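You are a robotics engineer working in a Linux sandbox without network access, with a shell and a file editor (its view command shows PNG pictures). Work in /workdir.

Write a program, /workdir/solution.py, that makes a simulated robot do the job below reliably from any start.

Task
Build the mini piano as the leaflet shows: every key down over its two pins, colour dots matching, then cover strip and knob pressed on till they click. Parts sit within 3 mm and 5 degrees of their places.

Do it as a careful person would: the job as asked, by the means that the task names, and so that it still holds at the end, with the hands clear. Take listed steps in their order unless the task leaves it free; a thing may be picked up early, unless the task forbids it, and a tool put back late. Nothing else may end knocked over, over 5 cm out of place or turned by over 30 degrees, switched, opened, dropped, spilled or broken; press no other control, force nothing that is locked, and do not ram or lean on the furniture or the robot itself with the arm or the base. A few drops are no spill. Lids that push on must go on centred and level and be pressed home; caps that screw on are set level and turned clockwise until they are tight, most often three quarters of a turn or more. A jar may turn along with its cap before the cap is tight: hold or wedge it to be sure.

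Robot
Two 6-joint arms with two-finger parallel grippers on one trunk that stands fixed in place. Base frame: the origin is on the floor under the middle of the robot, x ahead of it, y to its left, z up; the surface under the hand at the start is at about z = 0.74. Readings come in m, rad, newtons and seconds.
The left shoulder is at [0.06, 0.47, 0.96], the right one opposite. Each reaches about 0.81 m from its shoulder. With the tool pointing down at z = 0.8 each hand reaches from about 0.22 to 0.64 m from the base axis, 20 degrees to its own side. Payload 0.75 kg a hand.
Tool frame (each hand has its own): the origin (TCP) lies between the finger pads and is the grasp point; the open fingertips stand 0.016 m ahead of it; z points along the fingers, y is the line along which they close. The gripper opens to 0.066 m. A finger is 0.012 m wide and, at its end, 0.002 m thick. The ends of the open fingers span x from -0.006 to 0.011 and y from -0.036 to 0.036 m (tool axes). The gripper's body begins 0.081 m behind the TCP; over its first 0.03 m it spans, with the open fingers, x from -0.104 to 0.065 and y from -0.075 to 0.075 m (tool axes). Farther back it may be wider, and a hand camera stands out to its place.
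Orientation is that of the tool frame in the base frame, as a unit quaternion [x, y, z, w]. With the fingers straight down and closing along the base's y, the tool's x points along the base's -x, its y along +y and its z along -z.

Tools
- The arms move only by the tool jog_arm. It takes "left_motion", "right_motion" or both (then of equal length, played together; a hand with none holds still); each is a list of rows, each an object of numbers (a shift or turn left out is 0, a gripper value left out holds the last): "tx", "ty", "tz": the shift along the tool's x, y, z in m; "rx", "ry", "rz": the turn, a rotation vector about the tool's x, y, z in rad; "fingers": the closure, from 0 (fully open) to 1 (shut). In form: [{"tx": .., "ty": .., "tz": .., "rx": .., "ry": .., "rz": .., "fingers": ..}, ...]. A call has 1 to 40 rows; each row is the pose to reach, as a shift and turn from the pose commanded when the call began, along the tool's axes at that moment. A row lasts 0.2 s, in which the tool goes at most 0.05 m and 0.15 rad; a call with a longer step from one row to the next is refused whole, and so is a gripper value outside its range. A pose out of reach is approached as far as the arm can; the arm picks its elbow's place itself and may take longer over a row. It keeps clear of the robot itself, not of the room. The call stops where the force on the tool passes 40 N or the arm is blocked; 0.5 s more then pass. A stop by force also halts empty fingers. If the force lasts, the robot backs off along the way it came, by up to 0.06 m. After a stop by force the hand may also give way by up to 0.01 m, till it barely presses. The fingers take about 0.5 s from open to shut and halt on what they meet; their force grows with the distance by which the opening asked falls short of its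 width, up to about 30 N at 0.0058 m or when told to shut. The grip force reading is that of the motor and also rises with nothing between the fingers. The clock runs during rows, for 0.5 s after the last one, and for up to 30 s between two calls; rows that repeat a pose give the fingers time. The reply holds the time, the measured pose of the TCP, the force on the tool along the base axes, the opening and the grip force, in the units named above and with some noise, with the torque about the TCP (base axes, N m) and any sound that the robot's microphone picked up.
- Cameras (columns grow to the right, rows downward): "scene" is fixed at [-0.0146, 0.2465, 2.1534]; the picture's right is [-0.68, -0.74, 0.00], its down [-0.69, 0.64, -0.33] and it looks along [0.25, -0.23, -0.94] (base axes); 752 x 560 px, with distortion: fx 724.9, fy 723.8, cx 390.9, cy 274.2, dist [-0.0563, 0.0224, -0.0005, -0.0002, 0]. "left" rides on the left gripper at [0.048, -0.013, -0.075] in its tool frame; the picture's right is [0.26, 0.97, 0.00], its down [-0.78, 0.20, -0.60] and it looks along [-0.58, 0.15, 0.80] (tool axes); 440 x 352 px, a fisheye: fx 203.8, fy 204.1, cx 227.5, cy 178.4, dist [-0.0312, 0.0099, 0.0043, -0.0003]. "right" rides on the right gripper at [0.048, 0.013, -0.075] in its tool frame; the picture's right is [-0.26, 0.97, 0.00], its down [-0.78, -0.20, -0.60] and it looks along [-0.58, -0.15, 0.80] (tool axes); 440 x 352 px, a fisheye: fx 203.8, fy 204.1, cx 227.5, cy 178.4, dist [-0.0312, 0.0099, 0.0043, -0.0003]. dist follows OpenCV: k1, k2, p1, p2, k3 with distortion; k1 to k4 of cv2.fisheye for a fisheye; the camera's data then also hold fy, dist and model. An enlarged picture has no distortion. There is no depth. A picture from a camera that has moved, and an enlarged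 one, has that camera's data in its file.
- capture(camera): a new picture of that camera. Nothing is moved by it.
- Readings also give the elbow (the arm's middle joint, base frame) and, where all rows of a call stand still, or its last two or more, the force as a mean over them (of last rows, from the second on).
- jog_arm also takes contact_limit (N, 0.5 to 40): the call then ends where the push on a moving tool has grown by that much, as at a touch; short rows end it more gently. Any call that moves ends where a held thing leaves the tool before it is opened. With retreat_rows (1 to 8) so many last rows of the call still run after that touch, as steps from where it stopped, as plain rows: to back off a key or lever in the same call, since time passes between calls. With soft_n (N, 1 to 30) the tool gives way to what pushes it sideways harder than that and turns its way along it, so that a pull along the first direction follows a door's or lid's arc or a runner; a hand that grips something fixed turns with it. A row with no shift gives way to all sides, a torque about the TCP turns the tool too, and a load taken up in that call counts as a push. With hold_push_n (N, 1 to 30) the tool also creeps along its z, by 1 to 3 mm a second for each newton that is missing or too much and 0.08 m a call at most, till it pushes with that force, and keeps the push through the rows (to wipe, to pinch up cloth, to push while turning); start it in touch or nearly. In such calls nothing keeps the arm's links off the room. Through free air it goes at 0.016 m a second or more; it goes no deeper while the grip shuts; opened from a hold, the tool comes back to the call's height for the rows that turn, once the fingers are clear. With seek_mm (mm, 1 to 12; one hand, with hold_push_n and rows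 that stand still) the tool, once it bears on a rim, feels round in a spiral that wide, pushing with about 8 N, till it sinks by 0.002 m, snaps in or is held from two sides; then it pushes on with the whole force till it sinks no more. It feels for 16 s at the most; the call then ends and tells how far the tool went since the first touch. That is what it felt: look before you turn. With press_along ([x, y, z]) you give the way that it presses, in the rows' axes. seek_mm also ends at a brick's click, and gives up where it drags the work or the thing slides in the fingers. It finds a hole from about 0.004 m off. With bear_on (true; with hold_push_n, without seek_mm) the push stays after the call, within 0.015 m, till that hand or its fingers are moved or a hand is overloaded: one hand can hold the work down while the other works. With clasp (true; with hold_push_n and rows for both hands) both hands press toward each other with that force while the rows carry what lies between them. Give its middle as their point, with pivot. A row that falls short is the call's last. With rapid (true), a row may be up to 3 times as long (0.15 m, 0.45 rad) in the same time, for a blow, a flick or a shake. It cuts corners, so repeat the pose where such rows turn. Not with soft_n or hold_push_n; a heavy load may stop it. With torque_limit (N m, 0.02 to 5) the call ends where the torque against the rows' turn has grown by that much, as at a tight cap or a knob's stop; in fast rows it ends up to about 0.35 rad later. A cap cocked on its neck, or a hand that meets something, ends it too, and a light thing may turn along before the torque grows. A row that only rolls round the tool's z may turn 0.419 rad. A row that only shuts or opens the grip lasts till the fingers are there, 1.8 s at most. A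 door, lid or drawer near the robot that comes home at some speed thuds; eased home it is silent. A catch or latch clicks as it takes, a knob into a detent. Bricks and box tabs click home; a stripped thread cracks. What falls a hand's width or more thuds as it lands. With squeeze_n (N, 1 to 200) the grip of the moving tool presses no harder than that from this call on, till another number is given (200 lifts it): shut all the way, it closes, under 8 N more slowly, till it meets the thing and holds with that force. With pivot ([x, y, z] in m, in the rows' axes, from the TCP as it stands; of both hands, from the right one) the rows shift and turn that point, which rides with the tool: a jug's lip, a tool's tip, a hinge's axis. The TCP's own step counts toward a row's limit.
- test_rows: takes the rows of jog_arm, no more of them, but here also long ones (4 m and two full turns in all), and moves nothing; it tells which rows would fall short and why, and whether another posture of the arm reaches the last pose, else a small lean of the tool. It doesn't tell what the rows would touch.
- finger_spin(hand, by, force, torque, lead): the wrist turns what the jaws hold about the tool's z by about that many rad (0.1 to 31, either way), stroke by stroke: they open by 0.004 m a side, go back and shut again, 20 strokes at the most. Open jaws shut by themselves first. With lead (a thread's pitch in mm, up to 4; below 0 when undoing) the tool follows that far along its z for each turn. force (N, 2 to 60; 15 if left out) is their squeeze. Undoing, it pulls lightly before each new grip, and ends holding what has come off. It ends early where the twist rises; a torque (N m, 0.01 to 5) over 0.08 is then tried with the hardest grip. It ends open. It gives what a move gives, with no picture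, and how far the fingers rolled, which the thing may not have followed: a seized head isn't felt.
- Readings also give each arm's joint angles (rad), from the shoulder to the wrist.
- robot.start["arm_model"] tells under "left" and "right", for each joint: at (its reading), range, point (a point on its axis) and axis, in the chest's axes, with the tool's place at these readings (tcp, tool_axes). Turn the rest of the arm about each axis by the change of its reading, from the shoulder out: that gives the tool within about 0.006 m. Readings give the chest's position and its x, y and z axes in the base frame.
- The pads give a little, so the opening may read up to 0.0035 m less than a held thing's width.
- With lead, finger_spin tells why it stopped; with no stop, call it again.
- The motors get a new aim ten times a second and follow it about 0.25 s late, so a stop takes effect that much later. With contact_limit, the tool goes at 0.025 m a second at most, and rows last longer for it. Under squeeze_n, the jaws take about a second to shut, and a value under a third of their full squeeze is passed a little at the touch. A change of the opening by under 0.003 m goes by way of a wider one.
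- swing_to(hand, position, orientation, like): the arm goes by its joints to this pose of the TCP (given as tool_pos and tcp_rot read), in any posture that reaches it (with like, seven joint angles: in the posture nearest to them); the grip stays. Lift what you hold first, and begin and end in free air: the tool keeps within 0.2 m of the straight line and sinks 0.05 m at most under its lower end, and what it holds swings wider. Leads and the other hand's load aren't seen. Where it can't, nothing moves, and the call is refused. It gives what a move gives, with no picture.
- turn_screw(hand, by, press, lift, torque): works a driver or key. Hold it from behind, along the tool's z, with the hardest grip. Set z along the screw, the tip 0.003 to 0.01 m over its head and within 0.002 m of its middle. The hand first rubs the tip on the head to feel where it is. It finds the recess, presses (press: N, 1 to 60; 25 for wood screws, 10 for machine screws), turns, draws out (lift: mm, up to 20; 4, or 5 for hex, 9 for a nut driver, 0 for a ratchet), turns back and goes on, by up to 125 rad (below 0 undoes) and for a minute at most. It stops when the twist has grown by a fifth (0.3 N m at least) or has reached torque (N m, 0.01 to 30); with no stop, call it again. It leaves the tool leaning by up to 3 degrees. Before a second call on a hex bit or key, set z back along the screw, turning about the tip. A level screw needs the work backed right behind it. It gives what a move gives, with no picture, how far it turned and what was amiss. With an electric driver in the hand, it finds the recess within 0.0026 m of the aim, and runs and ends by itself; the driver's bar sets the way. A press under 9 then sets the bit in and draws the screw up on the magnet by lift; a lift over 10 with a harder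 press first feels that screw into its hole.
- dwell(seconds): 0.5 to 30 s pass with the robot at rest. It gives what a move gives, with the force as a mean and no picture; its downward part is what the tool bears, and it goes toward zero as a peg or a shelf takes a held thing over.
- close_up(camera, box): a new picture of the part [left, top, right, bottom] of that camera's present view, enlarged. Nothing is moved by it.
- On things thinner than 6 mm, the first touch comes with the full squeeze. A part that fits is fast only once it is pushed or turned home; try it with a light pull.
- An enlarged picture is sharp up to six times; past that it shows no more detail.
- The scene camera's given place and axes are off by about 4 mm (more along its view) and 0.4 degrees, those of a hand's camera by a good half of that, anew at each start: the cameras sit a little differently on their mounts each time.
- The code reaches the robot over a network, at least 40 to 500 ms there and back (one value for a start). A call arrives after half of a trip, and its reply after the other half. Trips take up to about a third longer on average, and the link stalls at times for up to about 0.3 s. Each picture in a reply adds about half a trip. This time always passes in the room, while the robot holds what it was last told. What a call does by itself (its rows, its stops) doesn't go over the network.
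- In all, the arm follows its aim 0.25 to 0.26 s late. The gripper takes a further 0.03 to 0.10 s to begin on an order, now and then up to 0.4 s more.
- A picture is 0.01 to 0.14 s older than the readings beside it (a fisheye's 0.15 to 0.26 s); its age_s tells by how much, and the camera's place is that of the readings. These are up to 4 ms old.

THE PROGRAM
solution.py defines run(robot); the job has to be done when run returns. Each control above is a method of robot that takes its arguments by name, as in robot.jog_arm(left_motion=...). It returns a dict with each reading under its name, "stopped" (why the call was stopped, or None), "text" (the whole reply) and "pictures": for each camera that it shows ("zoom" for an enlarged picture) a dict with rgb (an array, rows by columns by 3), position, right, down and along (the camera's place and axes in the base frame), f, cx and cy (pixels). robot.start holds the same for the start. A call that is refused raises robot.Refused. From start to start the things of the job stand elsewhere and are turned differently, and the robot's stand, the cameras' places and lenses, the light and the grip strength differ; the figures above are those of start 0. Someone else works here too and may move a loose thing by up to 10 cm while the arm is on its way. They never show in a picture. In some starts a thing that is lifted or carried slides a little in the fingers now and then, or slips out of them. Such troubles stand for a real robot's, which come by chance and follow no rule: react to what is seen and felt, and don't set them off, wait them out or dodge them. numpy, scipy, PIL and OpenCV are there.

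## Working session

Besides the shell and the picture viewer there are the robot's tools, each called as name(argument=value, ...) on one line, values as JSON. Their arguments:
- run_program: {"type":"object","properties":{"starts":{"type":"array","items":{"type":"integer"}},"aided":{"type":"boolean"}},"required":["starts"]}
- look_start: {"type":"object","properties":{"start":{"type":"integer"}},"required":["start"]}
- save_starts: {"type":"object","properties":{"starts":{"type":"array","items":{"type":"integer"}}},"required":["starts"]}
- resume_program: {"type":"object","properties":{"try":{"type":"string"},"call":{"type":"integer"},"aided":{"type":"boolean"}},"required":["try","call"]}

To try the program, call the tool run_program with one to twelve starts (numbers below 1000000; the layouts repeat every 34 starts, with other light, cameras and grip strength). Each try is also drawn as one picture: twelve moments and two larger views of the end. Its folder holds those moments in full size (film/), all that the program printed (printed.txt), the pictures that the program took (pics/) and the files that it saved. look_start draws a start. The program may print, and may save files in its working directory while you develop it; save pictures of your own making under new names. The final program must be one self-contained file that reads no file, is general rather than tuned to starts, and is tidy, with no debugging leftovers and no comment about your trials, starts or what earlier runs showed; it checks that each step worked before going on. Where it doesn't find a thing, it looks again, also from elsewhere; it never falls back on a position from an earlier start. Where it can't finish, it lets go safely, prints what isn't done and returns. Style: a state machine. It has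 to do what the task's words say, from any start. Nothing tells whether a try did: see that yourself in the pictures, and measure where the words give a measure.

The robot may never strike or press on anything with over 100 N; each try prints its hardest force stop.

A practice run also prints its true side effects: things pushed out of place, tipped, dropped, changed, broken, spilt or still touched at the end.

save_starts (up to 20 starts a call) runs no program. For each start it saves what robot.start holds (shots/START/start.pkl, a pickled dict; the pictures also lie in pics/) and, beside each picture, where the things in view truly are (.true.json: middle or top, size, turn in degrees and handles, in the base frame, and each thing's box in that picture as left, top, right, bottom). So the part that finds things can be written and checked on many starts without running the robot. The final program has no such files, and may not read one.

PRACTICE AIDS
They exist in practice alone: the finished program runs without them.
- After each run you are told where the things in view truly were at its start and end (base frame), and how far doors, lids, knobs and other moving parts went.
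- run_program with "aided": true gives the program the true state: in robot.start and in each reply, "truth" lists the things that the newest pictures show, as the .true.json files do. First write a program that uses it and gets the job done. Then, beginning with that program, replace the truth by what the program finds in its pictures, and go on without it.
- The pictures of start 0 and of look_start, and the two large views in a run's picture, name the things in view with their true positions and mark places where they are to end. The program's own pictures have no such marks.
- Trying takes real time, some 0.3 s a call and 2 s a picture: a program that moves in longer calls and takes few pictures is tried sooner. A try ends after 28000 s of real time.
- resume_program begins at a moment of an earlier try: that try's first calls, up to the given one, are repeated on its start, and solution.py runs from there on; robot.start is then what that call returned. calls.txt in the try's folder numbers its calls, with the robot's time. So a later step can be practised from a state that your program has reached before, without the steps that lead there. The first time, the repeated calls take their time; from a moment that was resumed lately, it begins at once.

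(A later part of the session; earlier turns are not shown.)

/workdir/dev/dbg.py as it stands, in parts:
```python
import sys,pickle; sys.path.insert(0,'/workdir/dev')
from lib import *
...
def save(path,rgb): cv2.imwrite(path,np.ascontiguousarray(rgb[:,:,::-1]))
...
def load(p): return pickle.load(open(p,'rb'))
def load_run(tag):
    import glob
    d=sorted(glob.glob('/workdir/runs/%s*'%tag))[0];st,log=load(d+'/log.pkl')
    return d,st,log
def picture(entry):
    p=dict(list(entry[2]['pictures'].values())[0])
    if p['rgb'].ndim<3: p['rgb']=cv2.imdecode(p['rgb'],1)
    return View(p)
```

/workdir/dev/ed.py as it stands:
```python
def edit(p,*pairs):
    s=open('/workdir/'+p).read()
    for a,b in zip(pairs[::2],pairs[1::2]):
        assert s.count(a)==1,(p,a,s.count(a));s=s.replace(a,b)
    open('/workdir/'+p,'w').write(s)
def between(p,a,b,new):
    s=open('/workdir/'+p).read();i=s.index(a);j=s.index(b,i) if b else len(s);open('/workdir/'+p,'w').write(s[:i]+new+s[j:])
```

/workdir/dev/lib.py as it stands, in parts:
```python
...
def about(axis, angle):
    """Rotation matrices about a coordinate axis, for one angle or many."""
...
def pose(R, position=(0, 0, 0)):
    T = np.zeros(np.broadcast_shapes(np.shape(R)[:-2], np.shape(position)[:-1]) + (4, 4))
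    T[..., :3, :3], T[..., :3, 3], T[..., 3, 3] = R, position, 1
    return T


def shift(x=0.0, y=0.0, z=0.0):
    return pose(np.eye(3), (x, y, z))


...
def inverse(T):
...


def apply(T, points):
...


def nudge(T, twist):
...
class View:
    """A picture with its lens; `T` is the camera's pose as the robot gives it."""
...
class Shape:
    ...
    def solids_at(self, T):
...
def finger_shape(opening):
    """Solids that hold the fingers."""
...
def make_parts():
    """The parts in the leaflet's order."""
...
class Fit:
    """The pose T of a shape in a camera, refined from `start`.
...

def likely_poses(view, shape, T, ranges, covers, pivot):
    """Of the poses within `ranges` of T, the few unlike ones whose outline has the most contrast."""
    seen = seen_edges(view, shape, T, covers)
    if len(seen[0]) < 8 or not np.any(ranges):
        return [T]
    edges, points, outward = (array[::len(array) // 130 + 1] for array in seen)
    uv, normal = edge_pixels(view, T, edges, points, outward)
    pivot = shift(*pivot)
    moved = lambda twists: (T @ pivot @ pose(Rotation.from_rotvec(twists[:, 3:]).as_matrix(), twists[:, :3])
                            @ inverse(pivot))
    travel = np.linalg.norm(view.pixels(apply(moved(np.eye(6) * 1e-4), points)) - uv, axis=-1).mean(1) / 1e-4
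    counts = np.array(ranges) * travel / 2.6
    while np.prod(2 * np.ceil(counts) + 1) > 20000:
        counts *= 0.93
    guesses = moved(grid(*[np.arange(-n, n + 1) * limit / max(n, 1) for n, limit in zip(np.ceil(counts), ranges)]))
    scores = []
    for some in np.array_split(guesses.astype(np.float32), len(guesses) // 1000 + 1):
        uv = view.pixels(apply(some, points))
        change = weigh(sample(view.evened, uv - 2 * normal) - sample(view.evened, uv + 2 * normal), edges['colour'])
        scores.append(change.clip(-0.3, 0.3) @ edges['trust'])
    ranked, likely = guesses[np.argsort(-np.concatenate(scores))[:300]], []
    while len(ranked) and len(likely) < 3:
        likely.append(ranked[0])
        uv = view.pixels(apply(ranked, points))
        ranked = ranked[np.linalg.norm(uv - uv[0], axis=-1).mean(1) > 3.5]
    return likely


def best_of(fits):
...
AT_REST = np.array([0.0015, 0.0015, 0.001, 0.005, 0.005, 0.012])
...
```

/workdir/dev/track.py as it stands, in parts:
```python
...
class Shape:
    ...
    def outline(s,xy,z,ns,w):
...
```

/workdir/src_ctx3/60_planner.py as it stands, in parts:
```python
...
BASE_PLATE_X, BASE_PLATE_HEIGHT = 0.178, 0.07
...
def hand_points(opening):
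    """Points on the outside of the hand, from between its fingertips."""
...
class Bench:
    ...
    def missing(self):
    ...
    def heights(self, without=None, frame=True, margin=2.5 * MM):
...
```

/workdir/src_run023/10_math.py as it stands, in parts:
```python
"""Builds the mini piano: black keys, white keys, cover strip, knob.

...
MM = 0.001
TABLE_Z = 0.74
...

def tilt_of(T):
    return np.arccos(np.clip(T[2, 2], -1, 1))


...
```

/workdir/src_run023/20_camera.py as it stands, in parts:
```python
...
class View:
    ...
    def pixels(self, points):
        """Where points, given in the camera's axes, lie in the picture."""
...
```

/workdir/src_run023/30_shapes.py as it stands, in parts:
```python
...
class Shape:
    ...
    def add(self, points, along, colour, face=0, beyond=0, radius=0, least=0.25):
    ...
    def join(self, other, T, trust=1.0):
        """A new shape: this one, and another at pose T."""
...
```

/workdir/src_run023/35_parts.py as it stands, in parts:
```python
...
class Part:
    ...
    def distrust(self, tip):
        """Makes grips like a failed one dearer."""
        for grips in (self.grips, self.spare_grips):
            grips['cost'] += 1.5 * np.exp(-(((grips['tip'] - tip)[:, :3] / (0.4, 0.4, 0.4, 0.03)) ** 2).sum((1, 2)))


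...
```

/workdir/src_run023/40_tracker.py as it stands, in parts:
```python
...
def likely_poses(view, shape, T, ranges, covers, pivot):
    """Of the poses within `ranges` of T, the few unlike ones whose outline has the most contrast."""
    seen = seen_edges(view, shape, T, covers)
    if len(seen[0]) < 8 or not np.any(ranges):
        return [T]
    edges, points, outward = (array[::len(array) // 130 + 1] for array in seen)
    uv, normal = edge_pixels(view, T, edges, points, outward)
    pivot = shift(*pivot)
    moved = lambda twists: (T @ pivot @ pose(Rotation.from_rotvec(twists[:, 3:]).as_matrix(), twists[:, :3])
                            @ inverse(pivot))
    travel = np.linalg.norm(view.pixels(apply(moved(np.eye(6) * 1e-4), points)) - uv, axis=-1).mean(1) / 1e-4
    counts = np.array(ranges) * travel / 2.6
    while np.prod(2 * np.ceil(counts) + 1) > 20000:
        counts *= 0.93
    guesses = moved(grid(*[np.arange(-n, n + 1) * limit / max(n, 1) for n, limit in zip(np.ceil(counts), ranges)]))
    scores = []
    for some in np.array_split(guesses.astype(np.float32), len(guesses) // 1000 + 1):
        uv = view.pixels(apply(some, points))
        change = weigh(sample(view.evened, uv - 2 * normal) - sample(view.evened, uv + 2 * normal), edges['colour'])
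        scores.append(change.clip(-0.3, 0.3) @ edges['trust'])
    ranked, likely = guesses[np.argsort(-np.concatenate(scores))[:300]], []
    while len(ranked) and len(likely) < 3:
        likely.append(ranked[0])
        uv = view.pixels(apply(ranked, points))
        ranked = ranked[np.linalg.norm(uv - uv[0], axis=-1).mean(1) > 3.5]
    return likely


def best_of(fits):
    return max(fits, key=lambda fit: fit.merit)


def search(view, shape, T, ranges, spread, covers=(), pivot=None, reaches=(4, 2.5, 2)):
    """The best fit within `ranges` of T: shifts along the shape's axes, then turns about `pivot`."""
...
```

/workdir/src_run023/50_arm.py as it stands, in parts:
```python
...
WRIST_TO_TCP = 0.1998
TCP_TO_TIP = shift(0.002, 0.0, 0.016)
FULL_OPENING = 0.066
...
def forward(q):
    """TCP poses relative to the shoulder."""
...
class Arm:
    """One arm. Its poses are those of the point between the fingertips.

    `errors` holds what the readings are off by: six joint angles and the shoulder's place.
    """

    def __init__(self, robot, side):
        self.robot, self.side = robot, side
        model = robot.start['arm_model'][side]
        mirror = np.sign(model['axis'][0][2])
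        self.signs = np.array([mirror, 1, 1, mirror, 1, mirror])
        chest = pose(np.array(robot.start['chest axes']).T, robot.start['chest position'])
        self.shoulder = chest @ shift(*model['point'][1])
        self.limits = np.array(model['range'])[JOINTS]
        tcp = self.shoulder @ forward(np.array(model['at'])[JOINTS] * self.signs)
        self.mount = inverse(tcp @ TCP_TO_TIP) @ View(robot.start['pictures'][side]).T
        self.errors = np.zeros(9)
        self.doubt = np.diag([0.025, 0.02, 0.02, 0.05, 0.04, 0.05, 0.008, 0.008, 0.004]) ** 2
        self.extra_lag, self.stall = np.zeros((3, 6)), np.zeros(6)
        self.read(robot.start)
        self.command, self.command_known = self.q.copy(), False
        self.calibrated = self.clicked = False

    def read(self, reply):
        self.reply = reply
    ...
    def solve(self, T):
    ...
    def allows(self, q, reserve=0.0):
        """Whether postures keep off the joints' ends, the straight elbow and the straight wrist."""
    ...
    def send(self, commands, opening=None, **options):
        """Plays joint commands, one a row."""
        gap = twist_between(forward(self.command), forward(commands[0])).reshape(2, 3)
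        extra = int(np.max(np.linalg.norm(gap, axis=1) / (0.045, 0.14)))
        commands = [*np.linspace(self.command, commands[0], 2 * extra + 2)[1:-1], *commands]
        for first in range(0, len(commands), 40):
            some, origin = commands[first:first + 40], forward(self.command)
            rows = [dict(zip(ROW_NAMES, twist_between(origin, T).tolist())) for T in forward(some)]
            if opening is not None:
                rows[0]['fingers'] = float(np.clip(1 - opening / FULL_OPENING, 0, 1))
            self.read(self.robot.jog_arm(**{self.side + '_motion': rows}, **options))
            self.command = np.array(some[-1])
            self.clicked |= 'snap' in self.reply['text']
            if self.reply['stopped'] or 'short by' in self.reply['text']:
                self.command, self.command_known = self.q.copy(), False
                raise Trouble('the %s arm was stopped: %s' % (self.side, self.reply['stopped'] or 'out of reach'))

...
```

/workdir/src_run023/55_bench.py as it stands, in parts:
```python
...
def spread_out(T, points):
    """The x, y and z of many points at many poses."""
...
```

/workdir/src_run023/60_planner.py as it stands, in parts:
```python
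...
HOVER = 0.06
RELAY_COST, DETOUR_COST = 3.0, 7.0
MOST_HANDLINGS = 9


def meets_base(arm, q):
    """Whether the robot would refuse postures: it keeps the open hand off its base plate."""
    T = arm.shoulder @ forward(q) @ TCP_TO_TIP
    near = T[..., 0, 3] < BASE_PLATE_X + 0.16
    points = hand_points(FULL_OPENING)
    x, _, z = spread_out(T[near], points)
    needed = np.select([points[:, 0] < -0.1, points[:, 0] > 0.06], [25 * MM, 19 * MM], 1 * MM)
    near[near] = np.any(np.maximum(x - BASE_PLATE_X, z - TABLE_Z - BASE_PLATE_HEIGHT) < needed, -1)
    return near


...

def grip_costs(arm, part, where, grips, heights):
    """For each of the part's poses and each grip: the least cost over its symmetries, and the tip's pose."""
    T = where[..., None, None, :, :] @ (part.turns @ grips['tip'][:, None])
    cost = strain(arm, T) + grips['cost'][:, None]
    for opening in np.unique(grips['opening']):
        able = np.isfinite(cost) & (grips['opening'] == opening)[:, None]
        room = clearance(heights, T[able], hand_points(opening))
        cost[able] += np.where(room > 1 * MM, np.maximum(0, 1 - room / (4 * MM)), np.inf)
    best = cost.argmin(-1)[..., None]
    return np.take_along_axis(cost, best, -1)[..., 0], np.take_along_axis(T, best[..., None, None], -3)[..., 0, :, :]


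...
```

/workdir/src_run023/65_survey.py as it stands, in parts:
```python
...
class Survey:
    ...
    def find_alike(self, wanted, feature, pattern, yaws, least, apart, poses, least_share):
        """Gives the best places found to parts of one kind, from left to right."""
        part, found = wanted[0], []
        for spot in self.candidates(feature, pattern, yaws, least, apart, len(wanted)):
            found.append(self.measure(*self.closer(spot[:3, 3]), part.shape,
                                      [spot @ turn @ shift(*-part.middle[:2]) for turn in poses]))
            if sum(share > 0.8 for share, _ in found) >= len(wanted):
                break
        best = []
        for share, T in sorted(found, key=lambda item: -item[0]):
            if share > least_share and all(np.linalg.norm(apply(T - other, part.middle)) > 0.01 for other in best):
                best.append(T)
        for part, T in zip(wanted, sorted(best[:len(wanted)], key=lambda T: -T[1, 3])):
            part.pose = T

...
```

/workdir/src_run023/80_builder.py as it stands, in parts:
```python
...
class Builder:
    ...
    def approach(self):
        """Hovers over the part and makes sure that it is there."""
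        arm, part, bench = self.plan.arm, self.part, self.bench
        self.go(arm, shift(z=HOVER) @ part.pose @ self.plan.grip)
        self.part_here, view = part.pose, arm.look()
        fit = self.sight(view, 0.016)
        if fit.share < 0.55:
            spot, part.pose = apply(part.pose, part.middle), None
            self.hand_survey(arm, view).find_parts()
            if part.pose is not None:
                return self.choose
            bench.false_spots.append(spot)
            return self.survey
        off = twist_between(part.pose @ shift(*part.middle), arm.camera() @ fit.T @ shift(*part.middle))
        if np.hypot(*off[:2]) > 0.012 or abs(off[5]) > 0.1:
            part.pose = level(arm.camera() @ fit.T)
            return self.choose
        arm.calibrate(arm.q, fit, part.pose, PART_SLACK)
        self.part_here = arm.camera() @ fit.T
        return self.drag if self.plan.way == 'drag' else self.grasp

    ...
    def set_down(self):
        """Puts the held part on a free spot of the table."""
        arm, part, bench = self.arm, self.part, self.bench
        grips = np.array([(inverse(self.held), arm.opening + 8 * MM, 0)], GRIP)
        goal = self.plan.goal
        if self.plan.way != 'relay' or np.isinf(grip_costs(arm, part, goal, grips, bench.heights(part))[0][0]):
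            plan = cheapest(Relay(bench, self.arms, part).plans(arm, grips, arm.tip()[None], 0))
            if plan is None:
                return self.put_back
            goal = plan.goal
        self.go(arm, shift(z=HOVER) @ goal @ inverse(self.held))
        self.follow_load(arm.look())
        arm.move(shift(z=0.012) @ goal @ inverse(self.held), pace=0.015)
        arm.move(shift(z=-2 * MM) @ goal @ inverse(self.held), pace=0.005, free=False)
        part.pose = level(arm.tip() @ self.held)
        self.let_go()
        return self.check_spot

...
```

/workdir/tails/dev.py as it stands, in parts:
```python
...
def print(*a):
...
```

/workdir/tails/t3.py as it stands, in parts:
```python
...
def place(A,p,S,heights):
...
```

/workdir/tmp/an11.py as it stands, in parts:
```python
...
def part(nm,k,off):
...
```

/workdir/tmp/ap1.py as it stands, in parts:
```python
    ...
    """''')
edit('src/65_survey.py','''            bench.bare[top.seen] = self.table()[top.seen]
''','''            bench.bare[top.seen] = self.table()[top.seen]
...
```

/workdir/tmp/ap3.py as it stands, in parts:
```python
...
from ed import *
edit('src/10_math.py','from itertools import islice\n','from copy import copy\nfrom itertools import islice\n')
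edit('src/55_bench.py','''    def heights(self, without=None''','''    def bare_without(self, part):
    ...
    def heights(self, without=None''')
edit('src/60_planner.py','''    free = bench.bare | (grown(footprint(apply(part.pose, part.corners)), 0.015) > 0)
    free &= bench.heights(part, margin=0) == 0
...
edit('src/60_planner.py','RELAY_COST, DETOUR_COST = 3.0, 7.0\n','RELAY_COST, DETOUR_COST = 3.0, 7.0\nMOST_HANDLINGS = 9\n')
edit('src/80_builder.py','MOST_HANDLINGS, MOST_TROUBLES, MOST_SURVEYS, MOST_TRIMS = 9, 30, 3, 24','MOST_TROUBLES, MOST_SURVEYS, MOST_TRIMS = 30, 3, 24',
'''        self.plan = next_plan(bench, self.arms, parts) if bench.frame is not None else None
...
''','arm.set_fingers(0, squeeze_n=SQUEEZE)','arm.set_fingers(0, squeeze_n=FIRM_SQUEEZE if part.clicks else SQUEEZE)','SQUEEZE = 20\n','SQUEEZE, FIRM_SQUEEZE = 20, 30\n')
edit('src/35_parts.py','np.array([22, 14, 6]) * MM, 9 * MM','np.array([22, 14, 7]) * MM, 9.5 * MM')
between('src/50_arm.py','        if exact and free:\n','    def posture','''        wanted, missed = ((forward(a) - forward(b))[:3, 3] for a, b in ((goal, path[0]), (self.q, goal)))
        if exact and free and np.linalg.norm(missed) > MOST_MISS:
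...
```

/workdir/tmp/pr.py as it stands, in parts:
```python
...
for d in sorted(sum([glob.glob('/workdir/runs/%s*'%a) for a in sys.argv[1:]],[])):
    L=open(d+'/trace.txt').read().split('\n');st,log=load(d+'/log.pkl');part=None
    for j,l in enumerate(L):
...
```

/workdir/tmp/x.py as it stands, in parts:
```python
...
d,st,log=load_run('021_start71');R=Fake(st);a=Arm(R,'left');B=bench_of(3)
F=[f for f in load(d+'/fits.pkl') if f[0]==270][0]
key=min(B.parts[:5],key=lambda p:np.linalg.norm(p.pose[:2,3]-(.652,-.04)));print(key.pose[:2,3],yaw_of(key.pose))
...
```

```bash
cd /workdir && cat > tmp/sightset.py <<'E'
import sys,re,glob; sys.path.insert(0,'/workdir/dev')
from dbg import *
S=[]
for d in sorted(glob.glob('/workdir/runs/02[013]*')):
    L=open(d+'/trace.txt').read().split('\n');st,log=load(d+'/log.pkl');F=load(d+'/fits.pkl');first={}
    for f in F: first.setdefault(f[0],f)
    for j,l in enumerate(L):
        m=re.search(r'## ([\w ]+): (\w+) arm',l)
        if m:
            k=next((x for x in L[j+2:j+4] if ' sight ' in x),None)
            if not k: continue
            i=int(k[1:k.index(']')]);f=first.get(i)
            if f is None: continue
            if m[1]=='black key' or f[4]<.7 or len(S)%4==0: S.append((d[-11:],i,m[1],m[2],list(log[i][2]['pictures'].values())[0],f[3],f[4]))
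            if f[4]<.62: print(d[-11:],m[1],' '.join(k.split())[:70])
pickle.dump(S,open('/workdir/tmp/sights.pkl','wb'));print(len(S))
E
python3 tmp/sightset.py
```

```text
020_start44 black key [178] 404s sight 0.35/157 [-1.3 7. -3.8 0.1 0.1 6.5] tip [ 0.5 -6.9 60
020_start58 purple key [558] 1032s sight 0.28/108 [ -0. 15.3 0.8 -0. 0. -11.3] tip [ -0.6 -17
021_start60 black key [90] 199s sight 0.62/204 [-2. -0.8 -1.4 0.7 0. -6.4] tip [ 1.1 -0.8 61
021_start60 black key [118] 255s sight 0.59/148 [-1.5 -0.4 -0.8 0.4 -0.1 11.4] tip [ 0.2 -0.
021_start75 black key [89] 204s sight 0.62/146 [-2.4 -0.5 -0.6 0.1 -0.1 -6.6] tip [ 3.9 1. 6
021_start75 black key [113] 250s sight 0.36/146 [-8.1 5.2 -2.7 -0.1 -0.1 44.5] tip [ 6.9 -4.
023_start92 black key [181] 354s sight 0.44/149 [ 0.2 -17.5 1.2 0.1 -0. -32.4] tip [-3.1 16.
023_start92 black key [201] 397s sight 0.54/146 [-2.8 17.5 1.8 -0.1 0. 20.3] tip [ 2.5 -16.2
023_start92 black key [287] 592s sight 0.16/152 [ 0. 22.4 1.2 -0.1 -0. 2.9] tip [ 0.7 -22.2 
023_start92 black key [327] 720s sight 0.53/146 [-3.5 16. 2.8 -0.2 0.1 8.1] tip [ 4.9 -16.7 
023_start92 black key [367] 848s sight 0.52/146 [-4.7 16.6 2.8 -0.2 0.1 4.5] tip [ 4.9 -17.1
023_start96 yellow key [358] 664s sight 0.08/109 [ -13.3 5.5 1.6 -0. 0.2 -110.9] tip [ 13.7 -
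189
```

```bash
cd /workdir && python3 - <<'E'
import re
s=open('tmp/sightset.py').read()
s=s.replace("f[3],f[4]))","f[3]@inverse(nudge(np.eye(4),np.array(k.split('[')[2].split(']')[0].split(),float)/1e3)),f[4]))")
s=s.replace("            if f[4]<.62","            if 0")
open('tmp/sightset.py','w').write(s)
E
python3 tmp/sightset.py; cat > tmp/sighteval.py <<'E'
import sys,time,inspect; sys.path.insert(0,'/workdir/dev')
import lib
from dbg import *
S=load('/workdir/tmp/sights.pkl');P={p.name:p for p in make_parts()}
src=inspect.getsource(likely_poses)
def variant(n,clip,apart=3.5,top=300):
    g=dict(vars(lib));exec(src.replace('len(likely) < 3','len(likely) < %d'%n).replace('-0.3, 0.3','-%g, %g'%(clip,clip)).replace('> 3.5','> %g'%apart).replace('[:300]','[:%d]'%top),g);return g['likely_poses']
V={'3/.3':variant(3,.3),'6/.3':variant(6,.3,top=1000),'3/.12':variant(3,.12),'6/.12':variant(6,.12,top=1000),'3/.06':variant(3,.06)}
bad={k:[] for k in V};tt={k:0 for k in V};n=0
rng=np.random.default_rng(0)
for d,i,name,side,pic,T0,sh in S[int(sys.argv[1])::2]:
    pic=dict(pic);pic['rgb']=cv2.imdecode(pic['rgb'],1);v=View(pic);p=P[name]
    mount=pose(np.array([[-.256*(1 if side=='right' else -1),.9667,0],[-.7757,-.2055*(1 if side=='right' else -1),-.5967],[-.5768,-.1527*(1 if side=='right' else -1),.8025]]).T,(.0456,.0127*(1 if side=='right' else -1),-.0912))
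    cov=finger_shape(.066).solids_at(inverse(mount))
    r=.016*np.array([1,1,.4,0,0,0 if name=='knob' else 7]);piv=p.shape.edges['point'].mean(0)
    run=lambda f,T,r=r:best_of(Fit(v,p.shape,T,AT_REST+r/2,cov,piv,(4,2.5,2),s) for s in f(v,p.shape,T,r,cov,piv))
    true=best_of([run(V['6/.12'],T0),run(V['6/.3'],T0),run(V['3/.12'],T0,r/2)])
    if true.share<.55: print('none',d,i,name,'%.2f'%true.share);continue
    for k in range(2):
        T=true.T@shift(*piv)@pose(about(2,rng.uniform(-.06,.06)*(name!='knob')),rng.uniform(-1,1,3)*(.011,.011,.003))@shift(*-piv);n+=1
        for key,f in V.items():
            t=time.time();g=run(f,T);tt[key]+=time.time()-t
            if np.linalg.norm(apply(g.T-true.T,piv))>.003: bad[key].append('%s/%d:%.2f'%(d[-2:],i,g.share))
print(n)
for k in V: print(k,'%.2fs'%(tt[k]/n),len(bad[k]),' '.join(bad[k]))
E
for k in 0 1; do OMP_NUM_THREADS=1 python3 tmp/sighteval.py $k > tmp/se$k.txt & done; wait; cat tmp/se0.txt tmp/se1.txt
```

```text
189
none 020_start58 558 purple key 0.28
188
3/.3 0.21s 15 44/185:0.30 44/212:0.82 44/212:0.82 40/89:0.34 40/189:0.73 49/71:0.76 71/80:0.72 71/80:0.73 85/31:0.94 87/72:0.72 90/174:0.83 92/181:0.59 92/201:0.55 92/248:0.84 92/327:0.55
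6/.3 0.34s 14 44/212:0.82 44/212:0.82 56/172:0.79 40/89:0.34 40/189:0.73 40/232:0.72 49/71:0.76 71/80:0.72 71/80:0.73 85/31:0.94 90/174:0.83 92/181:0.59 92/201:0.55 92/327:0.55
3/.12 0.21s 11 44/212:0.82 44/212:0.82 40/189:0.73 40/232:0.71 71/80:0.72 71/80:0.71 85/31:0.94 87/72:0.70 90/127:0.74 90/174:0.86 92/248:0.83
6/.12 0.34s 9 44/212:0.82 44/212:0.82 40/189:0.73 71/80:0.72 71/80:0.71 85/31:0.94 87/72:0.72 90/127:0.74 90/174:0.86
3/.06 0.21s 11 44/178:0.36 44/212:0.82 40/232:0.71 49/213:0.83 49/213:0.81 71/80:0.72 71/80:0.71 85/31:0.94 87/72:0.72 90/127:0.74 92/327:0.77
none 021_start75 113 black key 0.43
none 023_start92 287 black key 0.17
none 023_start96 358 yellow key 0.15
182
3/.3 0.21s 15 34/100:0.80 34/100:0.81 44/176:0.45 44/183:0.56 58/120:0.66 58/165:0.72 68/79:0.74 78/200:0.80 76/193:0.79 80/113:0.89 87/139:0.73 87/192:0.81 92/114:0.76 92/114:0.76 92/367:0.52
6/.3 0.33s 13 34/100:0.87 34/100:0.82 44/183:0.56 58/120:0.66 58/165:0.72 68/79:0.74 78/200:0.80 76/193:0.81 80/113:0.89 87/139:0.73 92/114:0.76 92/114:0.76 92/367:0.52
3/.12 0.21s 10 44/183:0.75 58/120:0.66 60/159:0.85 68/79:0.74 75/58:0.69 80/113:0.89 87/139:0.75 87/192:0.81 92/114:0.76 92/114:0.76
6/.12 0.33s 8 34/100:0.88 34/100:0.82 58/120:0.66 60/159:0.85 68/79:0.74 80/113:0.89 92/114:0.76 92/114:0.76
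3/.06 0.21s 10 34/100:0.88 37/106:0.87 44/183:0.77 40/128:0.74 68/79:0.75 75/58:0.69 80/113:0.88 92/114:0.73 92/114:0.75 92/162:0.79
```

```bash
cd /workdir
cat > tmp/e.py <<'E'
import sys; sys.path.insert(0,'/workdir/dev')
from ed import *
between('src/40_tracker.py',"        scores.append(change.clip","\n\ndef best_of",'''        scores.append([change.clip(-most, most) @ edges['trust'] for most in (0.3, 0.12)])
    likely = set()
    for ranked in np.argsort(-np.concatenate(scores, 1))[:, :300]:
        for _ in range(3):
            if len(ranked):
                likely.add(ranked[0])
                uv = view.pixels(apply(guesses[ranked], points))
                ranked = ranked[np.linalg.norm(uv - uv[0], axis=-1).mean(1) > 3.5]
    return guesses[sorted(likely)]
''')
edit('src/40_tracker.py','the few unlike ones whose outline has the most contrast."""','the few unlike ones with the strongest or the fullest outline."""')
edit('src/80_builder.py','''            spot, part.pose = apply(part.pose, part.middle), None
''','''            spot, part.pose = apply(part.pose, part.middle), None
            part.distrust(self.plan.grip)
''')
E
cat dev/ed.py; python3 tmp/e.py; sed -n '/^def likely_poses/,/^def best_of/p' src/40_tracker.py | tail -18
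python3 - <<'E'
import re,glob
import numpy as np
for d in sorted(glob.glob('/workdir/runs/02[013]*')):
    L=open(d+'/trace.txt').read().split('\n');state='';n=0;out=[]
    for l in L:
        m=re.search(r'-> (\w+)',l) if ' cal ' not in l else None
        if m: state=m[1];n=0
        m=re.search(r'## ([\w ]+): ',l)
        if m: part=m[1]
        if 'held thing left' in l and '!!' in l: out.append('OUT:%s/%s'%(state,re.search(r'row (\d+)',l)[1]))
        if ' load ' in l:
            t=np.array(l.split('[')[2].split(']')[0].split(),float);n+=1
            if (state in('line_up','set_down') or state=='lower' and n==1) and (abs(t[:3]).max()>2.5 or abs(t[3:]).max()>30): out.append('%s:%s %.0fmm %.0fmrad'%(state,part[:3],abs(t[:3]).max(),abs(t[3:]).max()))
    if out: print(d[-11:],'; '.join(out))
E
```

```text
def edit(p,*pairs):
    s=open('/workdir/'+p).read()
    for a,b in zip(pairs[::2],pairs[1::2]):
        assert s.count(a)==1,(p,a,s.count(a));s=s.replace(a,b)
    open('/workdir/'+p,'w').write(s)
def between(p,a,b,new):
    s=open('/workdir/'+p).read();i=s.index(a);j=s.index(b,i) if b else len(s);open('/workdir/'+p,'w').write(s[:i]+new+s[j:])
        counts *= 0.93
    guesses = moved(grid(*[np.arange(-n, n + 1) * limit / max(n, 1) for n, limit in zip(np.ceil(counts), ranges)]))
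    scores = []
    for some in np.array_split(guesses.astype(np.float32), len(guesses) // 1000 + 1):
        uv = view.pixels(apply(some, points))
        change = weigh(sample(view.evened, uv - 2 * normal) - sample(view.evened, uv + 2 * normal), edges['colour'])
        scores.append([change.clip(-most, most) @ edges['trust'] for most in (0.3, 0.12)])
    likely = set()
    for ranked in np.argsort(-np.concatenate(scores, 1))[:, :300]:
        for _ in range(3):
            if len(ranked):
                likely.add(ranked[0])
                uv = view.pixels(apply(guesses[ranked], points))
                ranked = ranked[np.linalg.norm(uv - uv[0], axis=-1).mean(1) > 3.5]
    return guesses[sorted(likely)]


def best_of(fits):
020_start34 line_up:bla 5mm 71mrad; lower:tea 9mm 68mrad; OUT:grasp/10
020_start44 set_down:Tro 7mm 38mrad; lower:blu 6mm 43mrad
020_start51 line_up:bla 0mm 48mrad
020_start58 lower:bla 3mm 14mrad
020_start62 set_down:Tro 25mm 258mrad
021_start40 set_down:yel 3mm 21mrad
021_start46 lower:bla 2mm 45mrad
021_start60 line_up:bla 1mm 81mrad
021_start71 set_down:Tro 12mm 236mrad; line_up:bla 3mm 29mrad; set_down:Tro 3mm 391mrad
021_start78 set_down:Tro 4mm 287mrad
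023_start76 set_down:Tro 7mm 211mrad
023_start80 line_up:bla 4mm 81mrad; set_down:blu 3mm 9mrad
023_start87 OUT:line_up/11; OUT:grasp/10; line_up:pur 8mm 72mrad
023_start92 line_up:bla 3mm 71mrad
023_start96 line_up:bla 10mm 100mrad; OUT:grasp/10; OUT:line_up/18
023_start97 set_down:Tro 5mm 363mrad
```

```bash
cd /workdir && python3 -c "
import json;d=json.load(open('shots/12/pics/000_scene.true.json'));print(d.keys());print(d['things'][0]);print(d['things'][9])
import pickle;s=pickle.load(open('shots/12/start.pkl','rb'));print(s['arm_model']['right']['range'])"; cat tails/drop.py; cat src/45_finder.py
```

```text
dict_keys(['time_s', 'things'])
{'name': 'red-dot piano key', 'centre': [0.369, 0.153, 0.748], 'size': [0.022, 0.135, 0.016], 'yaw': -92.0, 'tilt': 0, 'foot_top_z': [0.74, 0.756], 'box': [287, 254, 333, 302]}
{'name': 'black piano key', 'centre': [0.7, 0.322, 0.753], 'size': [0.012, 0.094, 0.027], 'yaw': -34.0, 'tilt': 0, 'foot_top_z': [0.74, 0.767], 'box': [346, 132, 360, 165]}
[[-3.05433, 3.05433], [-1.81514, 1.22173], [0.0, 0.0], [0.03491, 3.10669], [-3.05433, 3.05433], [-1.8326, 2.19911], [-3.05433, 3.05433]]
_grasp=Builder.grasp
def grasp(s):
    _grasp(s);a=s.arm;p=s.part;T=a.tip()@s.held
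    a.set_fingers(a.opening+.004);s.robot.dwell(seconds=.5);s.held=None;a.set_fingers(FULL_OPENING);a.look()
    _print('drop',p.name,np.round(p.pose[:2,3],2).tolist(),'tilt %.2f'%tilt_of(T))
    b=s.bench;b.fixed=np.maximum(b.fixed,.027*grown(footprint(apply(p.pose,p.corners)),.008));b.parts.remove(p);s.part=None
    return s.choose
Builder.grasp=grasp
_mp=make_parts
def make_parts():
    P=_mp()
    for p in P: p.step=0 if isinstance(p,(BlackKey,Knob)) else 1
    return P
_ch=Builder.choose
def choose(s):
    if s.bench.missing()[0].step and not any(p.step==0 for p in s.bench.missing()):
        s.park();s.scene_survey();return None
    s.bench.parts.sort(key=lambda p:p.step)
    return _ch(s)
Builder.choose=choose
# ---------------------------------------------------------------- finding things on the table

CELL = 2.5 * MM
MAP_CORNER = np.array([0.1, -0.85])
MAP_SIZE = (320, 600)
MAP_XY = MAP_CORNER + CELL * np.moveaxis(np.indices(MAP_SIZE), 0, -1)


def stamp(rectangles, yaw):
    """A kernel that averages over rectangles, given in millimetres, turned by yaw."""
    half = int(max(np.hypot(max(-x0, x1), max(-y0, y1)) for x0, x1, y0, y1 in rectangles) * MM / CELL) + 1
    x, y = np.tensordot(about(2, -yaw)[:2, :2], np.mgrid[-half:half + 1, -half:half + 1] * CELL / MM, 1)
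    inside = lambda v, low, high: np.clip(np.minimum(v - low, high - v) * MM / CELL + 0.5, 0, 1)
    kernel = sum(inside(x, x0, x1) * inside(y, y0, y1) for x0, x1, y0, y1 in rectangles)
    return (kernel / kernel.sum()).astype(np.float32)


def bar_pattern(length, width, gap):
    """A bar, and the four sides of a border round it."""
    x, y = length / 2, width / 2
    return ([(-x, x, -y, y)], [(-x, x, y + gap, y + gap + 7)], [(-x, x, -y - gap - 7, -y - gap)],
            [(x + gap, x + gap + 10, -y, y)], [(-x - gap - 10, -x - gap, -y, y)])


def peaks(feature, pattern, yaws, least, apart):
    """Poses, best first, at which a feature fills the pattern's first region and none of its others."""
    best, heading = np.zeros(MAP_SIZE, np.float32), np.zeros(MAP_SIZE)
    for yaw in yaws:
        inside, *around = (cv2.filter2D(feature, -1, stamp(region, yaw)) for region in pattern)
        score = inside - np.max(around, 0) / 2 - np.mean(around, 0)
        heading[score > best] = yaw
        best = np.maximum(best, score)
    while best.max() > least:
        cell = np.unravel_index(best.argmax(), MAP_SIZE)
        T = upright(*MAP_XY[cell], heading[cell])
        yield T
        best[np.all(np.abs((MAP_XY - T[:2, 3]) @ T[:2, :2]) < np.array(apart) * MM, -1)] = 0


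class TopView:
    """A picture laid out flat at some height, and compared with the table's own colour."""

    def __init__(self, view, camera, height, covers=()):
        points = apply(inverse(camera), np.dstack([MAP_XY, np.full(MAP_SIZE, TABLE_Z + height)]))
        uv = view.pixels(points)
        steep = camera[2, 3] - TABLE_Z > 0.4 * np.linalg.norm(points, axis=-1)
        self.seen = view.shows(uv) & (points[..., 2] > 0) & steep
        self.seen[self.seen] = ~hidden(points[self.seen], np.zeros(3), covers)
        logs = np.log(sample(view.rgb.astype(np.float32), uv) + 8)
        middle = self.seen & (np.abs(MAP_XY - (0.42, -0.15)) < (0.2, 0.45)).all(-1)
        ground = np.median(logs[middle if middle.any() else self.seen], 0)
        for tolerance in (0.3, 0.2, 0.15):
            self.compare(logs - ground)
            weight = (self.seen & (np.abs(self.light) < tolerance) & (self.tint < 0.1))[..., None] + 1e-3
            blurred = cv2.GaussianBlur(np.dstack([np.where(weight > 1, logs, ground) * weight, weight])[::4, ::4],
                                       (0, 0), 5)
            ground = cv2.resize(blurred[..., :3] / blurred[..., 3:], MAP_SIZE[::-1])
        self.compare(logs - ground)
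        self.bare = self.seen & (np.abs(self.light + 0.05) < 0.25) & (self.tint < 0.12)

    def compare(self, change):
        self.light = change.mean(-1)
        self.tint = np.linalg.norm(change - self.light[..., None], axis=-1)
        self.redness = change[..., 0] - change[..., 1:].mean(-1)

    def ramp(self, value, low, high):
        return (np.clip((value - low) / (high - low), 0, 1) * self.seen).astype(np.float32)

    def white(self):
        return self.ramp(self.light, 0.15, 0.45)

    def dark(self):
        return self.ramp(-self.light, 0.08, 0.5) * self.ramp(-self.tint, -0.4, -0.2)

    def red(self):
        return self.ramp(self.redness, 0.3, 0.7)


def read_dot(view, bar):
    """Which key a white bar in the camera is, and where its dot lies along the bar's axes."""
    patch = grid(np.arange(-76, 77, 1.5), np.arange(-13.5, 14, 1.5), [KEY_HEIGHT]) * MM
    rgb = sample(view.smooth, view.pixels(apply(bar, patch))[None])[0]
    rgb /= np.median(rgb[np.argsort(-rgb.min(1))[:300]], 0) + 1
    chroma = rgb - rgb.mean(1, keepdims=True)
    vivid = np.argsort(-np.linalg.norm(chroma, axis=1))[:45]
    colour = np.median(rgb[vivid], 0)
    dots = np.array(list(DOTS.values())) / KEY_WHITE
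    hue = unit(dots - dots.mean(1, keepdims=True)) - unit(colour - colour.mean())
    unlike = np.linalg.norm(hue, axis=1) + 0.5 * np.linalg.norm(dots - colour, axis=1)
    index = unlike.argmin() if np.ptp(colour) > 0.15 else None
    return index, np.median(patch[vivid], 0)
```

```bash
cd /workdir && cat > tmp/e.py <<'E'
import sys; sys.path.insert(0,'/workdir/dev')
from ed import *
between('src/60_planner.py',"def meets_base","def grip_costs",'''def base_gaps(arm, q, points):
    """How far points of the hand stay off the robot's base plate, as the robot itself reckons."""
    x, _, z = spread_out(arm.shoulder @ forward(q) @ TCP_TO_TIP, points)
    return np.hypot(np.maximum(0, x - BASE_PLATE_X), np.maximum(0, z - TABLE_Z - BASE_PLATE_HEIGHT))


def strain(arm, T):
    """How awkward it is for an arm to come down to poses; infinite where it cannot."""
    cost = np.full(T.shape[:-2], np.inf)
    wrist = T[..., :3, 3] - T[..., :3, 2] * (WRIST_TO_TCP + TCP_TO_TIP[2, 3])
    near = np.linalg.norm(wrist - arm.shoulder[:3, 3], axis=-1) < 0.63
    low, high = arm.solve(T[near]), arm.solve(shift(z=HOVER) @ T[near])
    able = arm.allows(low, 1) & arm.allows(high, 1)
    near[near], low, high = able, low[able], high[able]
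    over = lambda value, easy, span: np.maximum(0, (value - easy) / span) ** 2
    some = over(-high[:, 2], -0.95, 0.4) + over(-low[:, 4], -0.55, 0.3) + over(np.abs(low[:, 5]), 2.75, 0.25)
    close = T[near][:, 0, 3] < BASE_PLATE_X + 0.2
    room = (base_gaps(arm, low[close], HAND_BALLS[:, :3]) - HAND_BALLS[:, 3]).min(-1)
    able = (room > -8 * MM) & (base_gaps(arm, low[close], hand_points(FULL_OPENING)).min(-1) > 1 * MM)
    some[close] += np.where(able, over(-room, -4 * MM, 5 * MM), np.inf)
    for refused in arm.refused:
        some += 5 * likeness(forward(low), refused, 0.15, 0.05)
    cost[near] = some
    return cost


''')
edit('src/60_planner.py','MOST_HANDLINGS = 9\n','''MOST_HANDLINGS = 9
HAND_BALLS = np.array([(x, side * y, z, radius) for side in (1, -1) for x, y, z, radius
                       in ((-90, 10, -130, 47), (-10, 40, -105, 54), (25, 20, -110, 55))]) * MM
''')
edit('src/10_math.py','''def tilt_of(T):
    return np.arccos(np.clip(T[2, 2], -1, 1))
''','''def likeness(A, B, turn, distance):
    """One for equal poses, and less as they differ by `turn` or `distance`."""
    return np.exp(-(((A - B)[..., :3, :] / (turn, turn, turn, distance)) ** 2).sum((-2, -1)))
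''')
edit('src/35_parts.py',"1.5 * np.exp(-(((grips['tip'] - tip)[:, :3] / (0.4, 0.4, 0.4, 0.03)) ** 2).sum((1, 2)))","1.5 * likeness(grips['tip'], tip, 0.4, 0.03)")
edit('src/50_arm.py','''        self.calibrated = self.clicked = False
''','''        self.calibrated = self.clicked = False
        self.refused = []
''','''            if self.reply['stopped'] or 'short by' in self.reply['text']:
''','''            short = 'short by' in self.reply['text']
            if short:
                self.refused.append(forward(commands[-1]))
            if short or self.reply['stopped']:
''','''    `errors` holds what the readings are off by: six joint angles and the shoulder's place.
''','''    `errors` holds what the readings are off by: six joint angles and the shoulder's place.
    `refused` lists the poses that the robot would not go to.
''')
edit('src/80_builder.py','''        if self.plan.way != 'relay' or np.isinf(grip_costs(arm, part, goal, grips, bench.heights(part))[0][0]):
''','''        planned = self.plan.way == 'relay' and not self.failed_to_put
        if not planned or np.isinf(grip_costs(arm, part, goal, grips, bench.heights(part))[0][0]):
''')
edit('src/65_survey.py','''        best = []
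        for share, T in sorted(found, key=lambda item: -item[0]):
            if share > least_share and all(np.linalg.norm(apply(T - other, part.middle)) > 0.01 for other in best):
                best.append(T)
''','''        best, known = [], [other.pose for other in self.bench.missing() if other.pose is not None]
        known = [other.pose for other in self.bench.missing() if other.step == part.step and other.pose is not None]
        for share, T in sorted(found, key=lambda item: -item[0]):
            apart = [np.linalg.norm(apply(T - other, part.middle)) for other in best + known]
            if share > least_share and min(apart, default=1) > 0.018:
                best.append(T)
''','''        best, known = [], [other.pose for other in self.bench.missing() if other.pose is not None]
''','''        best = []
''',"apart = [np.linalg.norm(apply(T - other, part.middle))","gaps = [np.linalg.norm(apply(T - other, part.middle))","min(apart, default=1)","min(gaps, default=1)")
E
python3 tmp/e.py; grep -n tilt_of src/*.py tails/dev.py; cat build.py; python3 build.py tails/dev.py; (for k in 1 3; do OMP_NUM_THREADS=1 python3 tmp/plan5.py $k 0 22 24 7 28; done) & (for k in 2 4; do OMP_NUM_THREADS=1 python3 tmp/plan5.py $k 0 22 24 7 28; done); wait
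```

```text
import sys,glob
parts=[open(f).read().strip('\n') for f in sorted(glob.glob('/workdir/src/*.py'))]
text='\n\n\n'.join(parts)+'\n'
open('/workdir/dev/lib.py','w').write(text)
for t in sys.argv[1:]: text+='\n\n'+open(t).read()
open('/workdir/solution.py','w').write(text)
compile(text,'solution.py','exec')
2 0 19 5s 
1 0 20 8s Rd:cov7
2 22 19 7s Rd:cov6
1 22 19 6s Rd:cov6
2 24 22 8s Rd:cov8
1 24 22 8s Rd:cov6
2 7 21 5s Lr:bla7 Rr:bla9/0.4,0.2 Lr:yel6
1 7 20 4s Rr:bla9/0.4,0.2 Lr:yel6
2 28 22 7s 
1 28 20 6s 
4 0 21 7s Rd:cov7
3 0 21 8s 
4 22 19 6s 
3 22 19 6s 
4 24 22 9s Rd:cov8
3 24 25 11s Rs:bla0 Rs:bla0 Rd:cov6
4 7 20 4s Rr:bla7/0.4,0.0 Lr:yel6
3 7 21 5s Lr:bla6 Rr:bla7/0.4,0.0 Lr:yel6
4 28 21 6s 
3 28 20 6s 
```

```bash
cd /workdir && python3 - <<'E'
import sys; sys.path.insert(0,'/workdir/dev')
from dbg import *
d,st,log=load_run('023_start96')
v=picture(log[439]);a=cv2.resize(v.rgb[170:420,300:500],None,fx=2.4,fy=2.4,interpolation=cv2.INTER_CUBIC)
import glob
ims=[a]
for s in (4,8,12,25):
    d,st,log=load_run('022_start%d'%s);print(s,[(i,l[0],l[1].get('camera')) for i,l in enumerate(log) if l[0] in('capture','close_up')][-4:],open(d+'/printed.txt').read().count('drop'))
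d,st,log=load_run('022_start12');v=picture([l for l in log if l[0]=='capture'][-1]);ims.append(cv2.resize(v.rgb[100:500,200:700],None,fx=1.5,fy=1.5))
save('tmp/a.png',np.hstack(ims))
E
```

```text
4 [(134, 'capture', 'right'), (137, 'capture', 'right'), (141, 'capture', 'right'), (143, 'capture', 'scene')] 6
8 [(125, 'capture', 'right'), (128, 'capture', 'right'), (132, 'capture', 'right'), (134, 'capture', 'scene')] 6
12 [(117, 'capture', 'scene'), (118, 'close_up', 'scene'), (119, 'capture', 'scene'), (120, 'close_up', 'scene')] 5
25 [(138, 'capture', 'right'), (141, 'capture', 'right'), (145, 'capture', 'right'), (147, 'capture', 'scene')] 6
```

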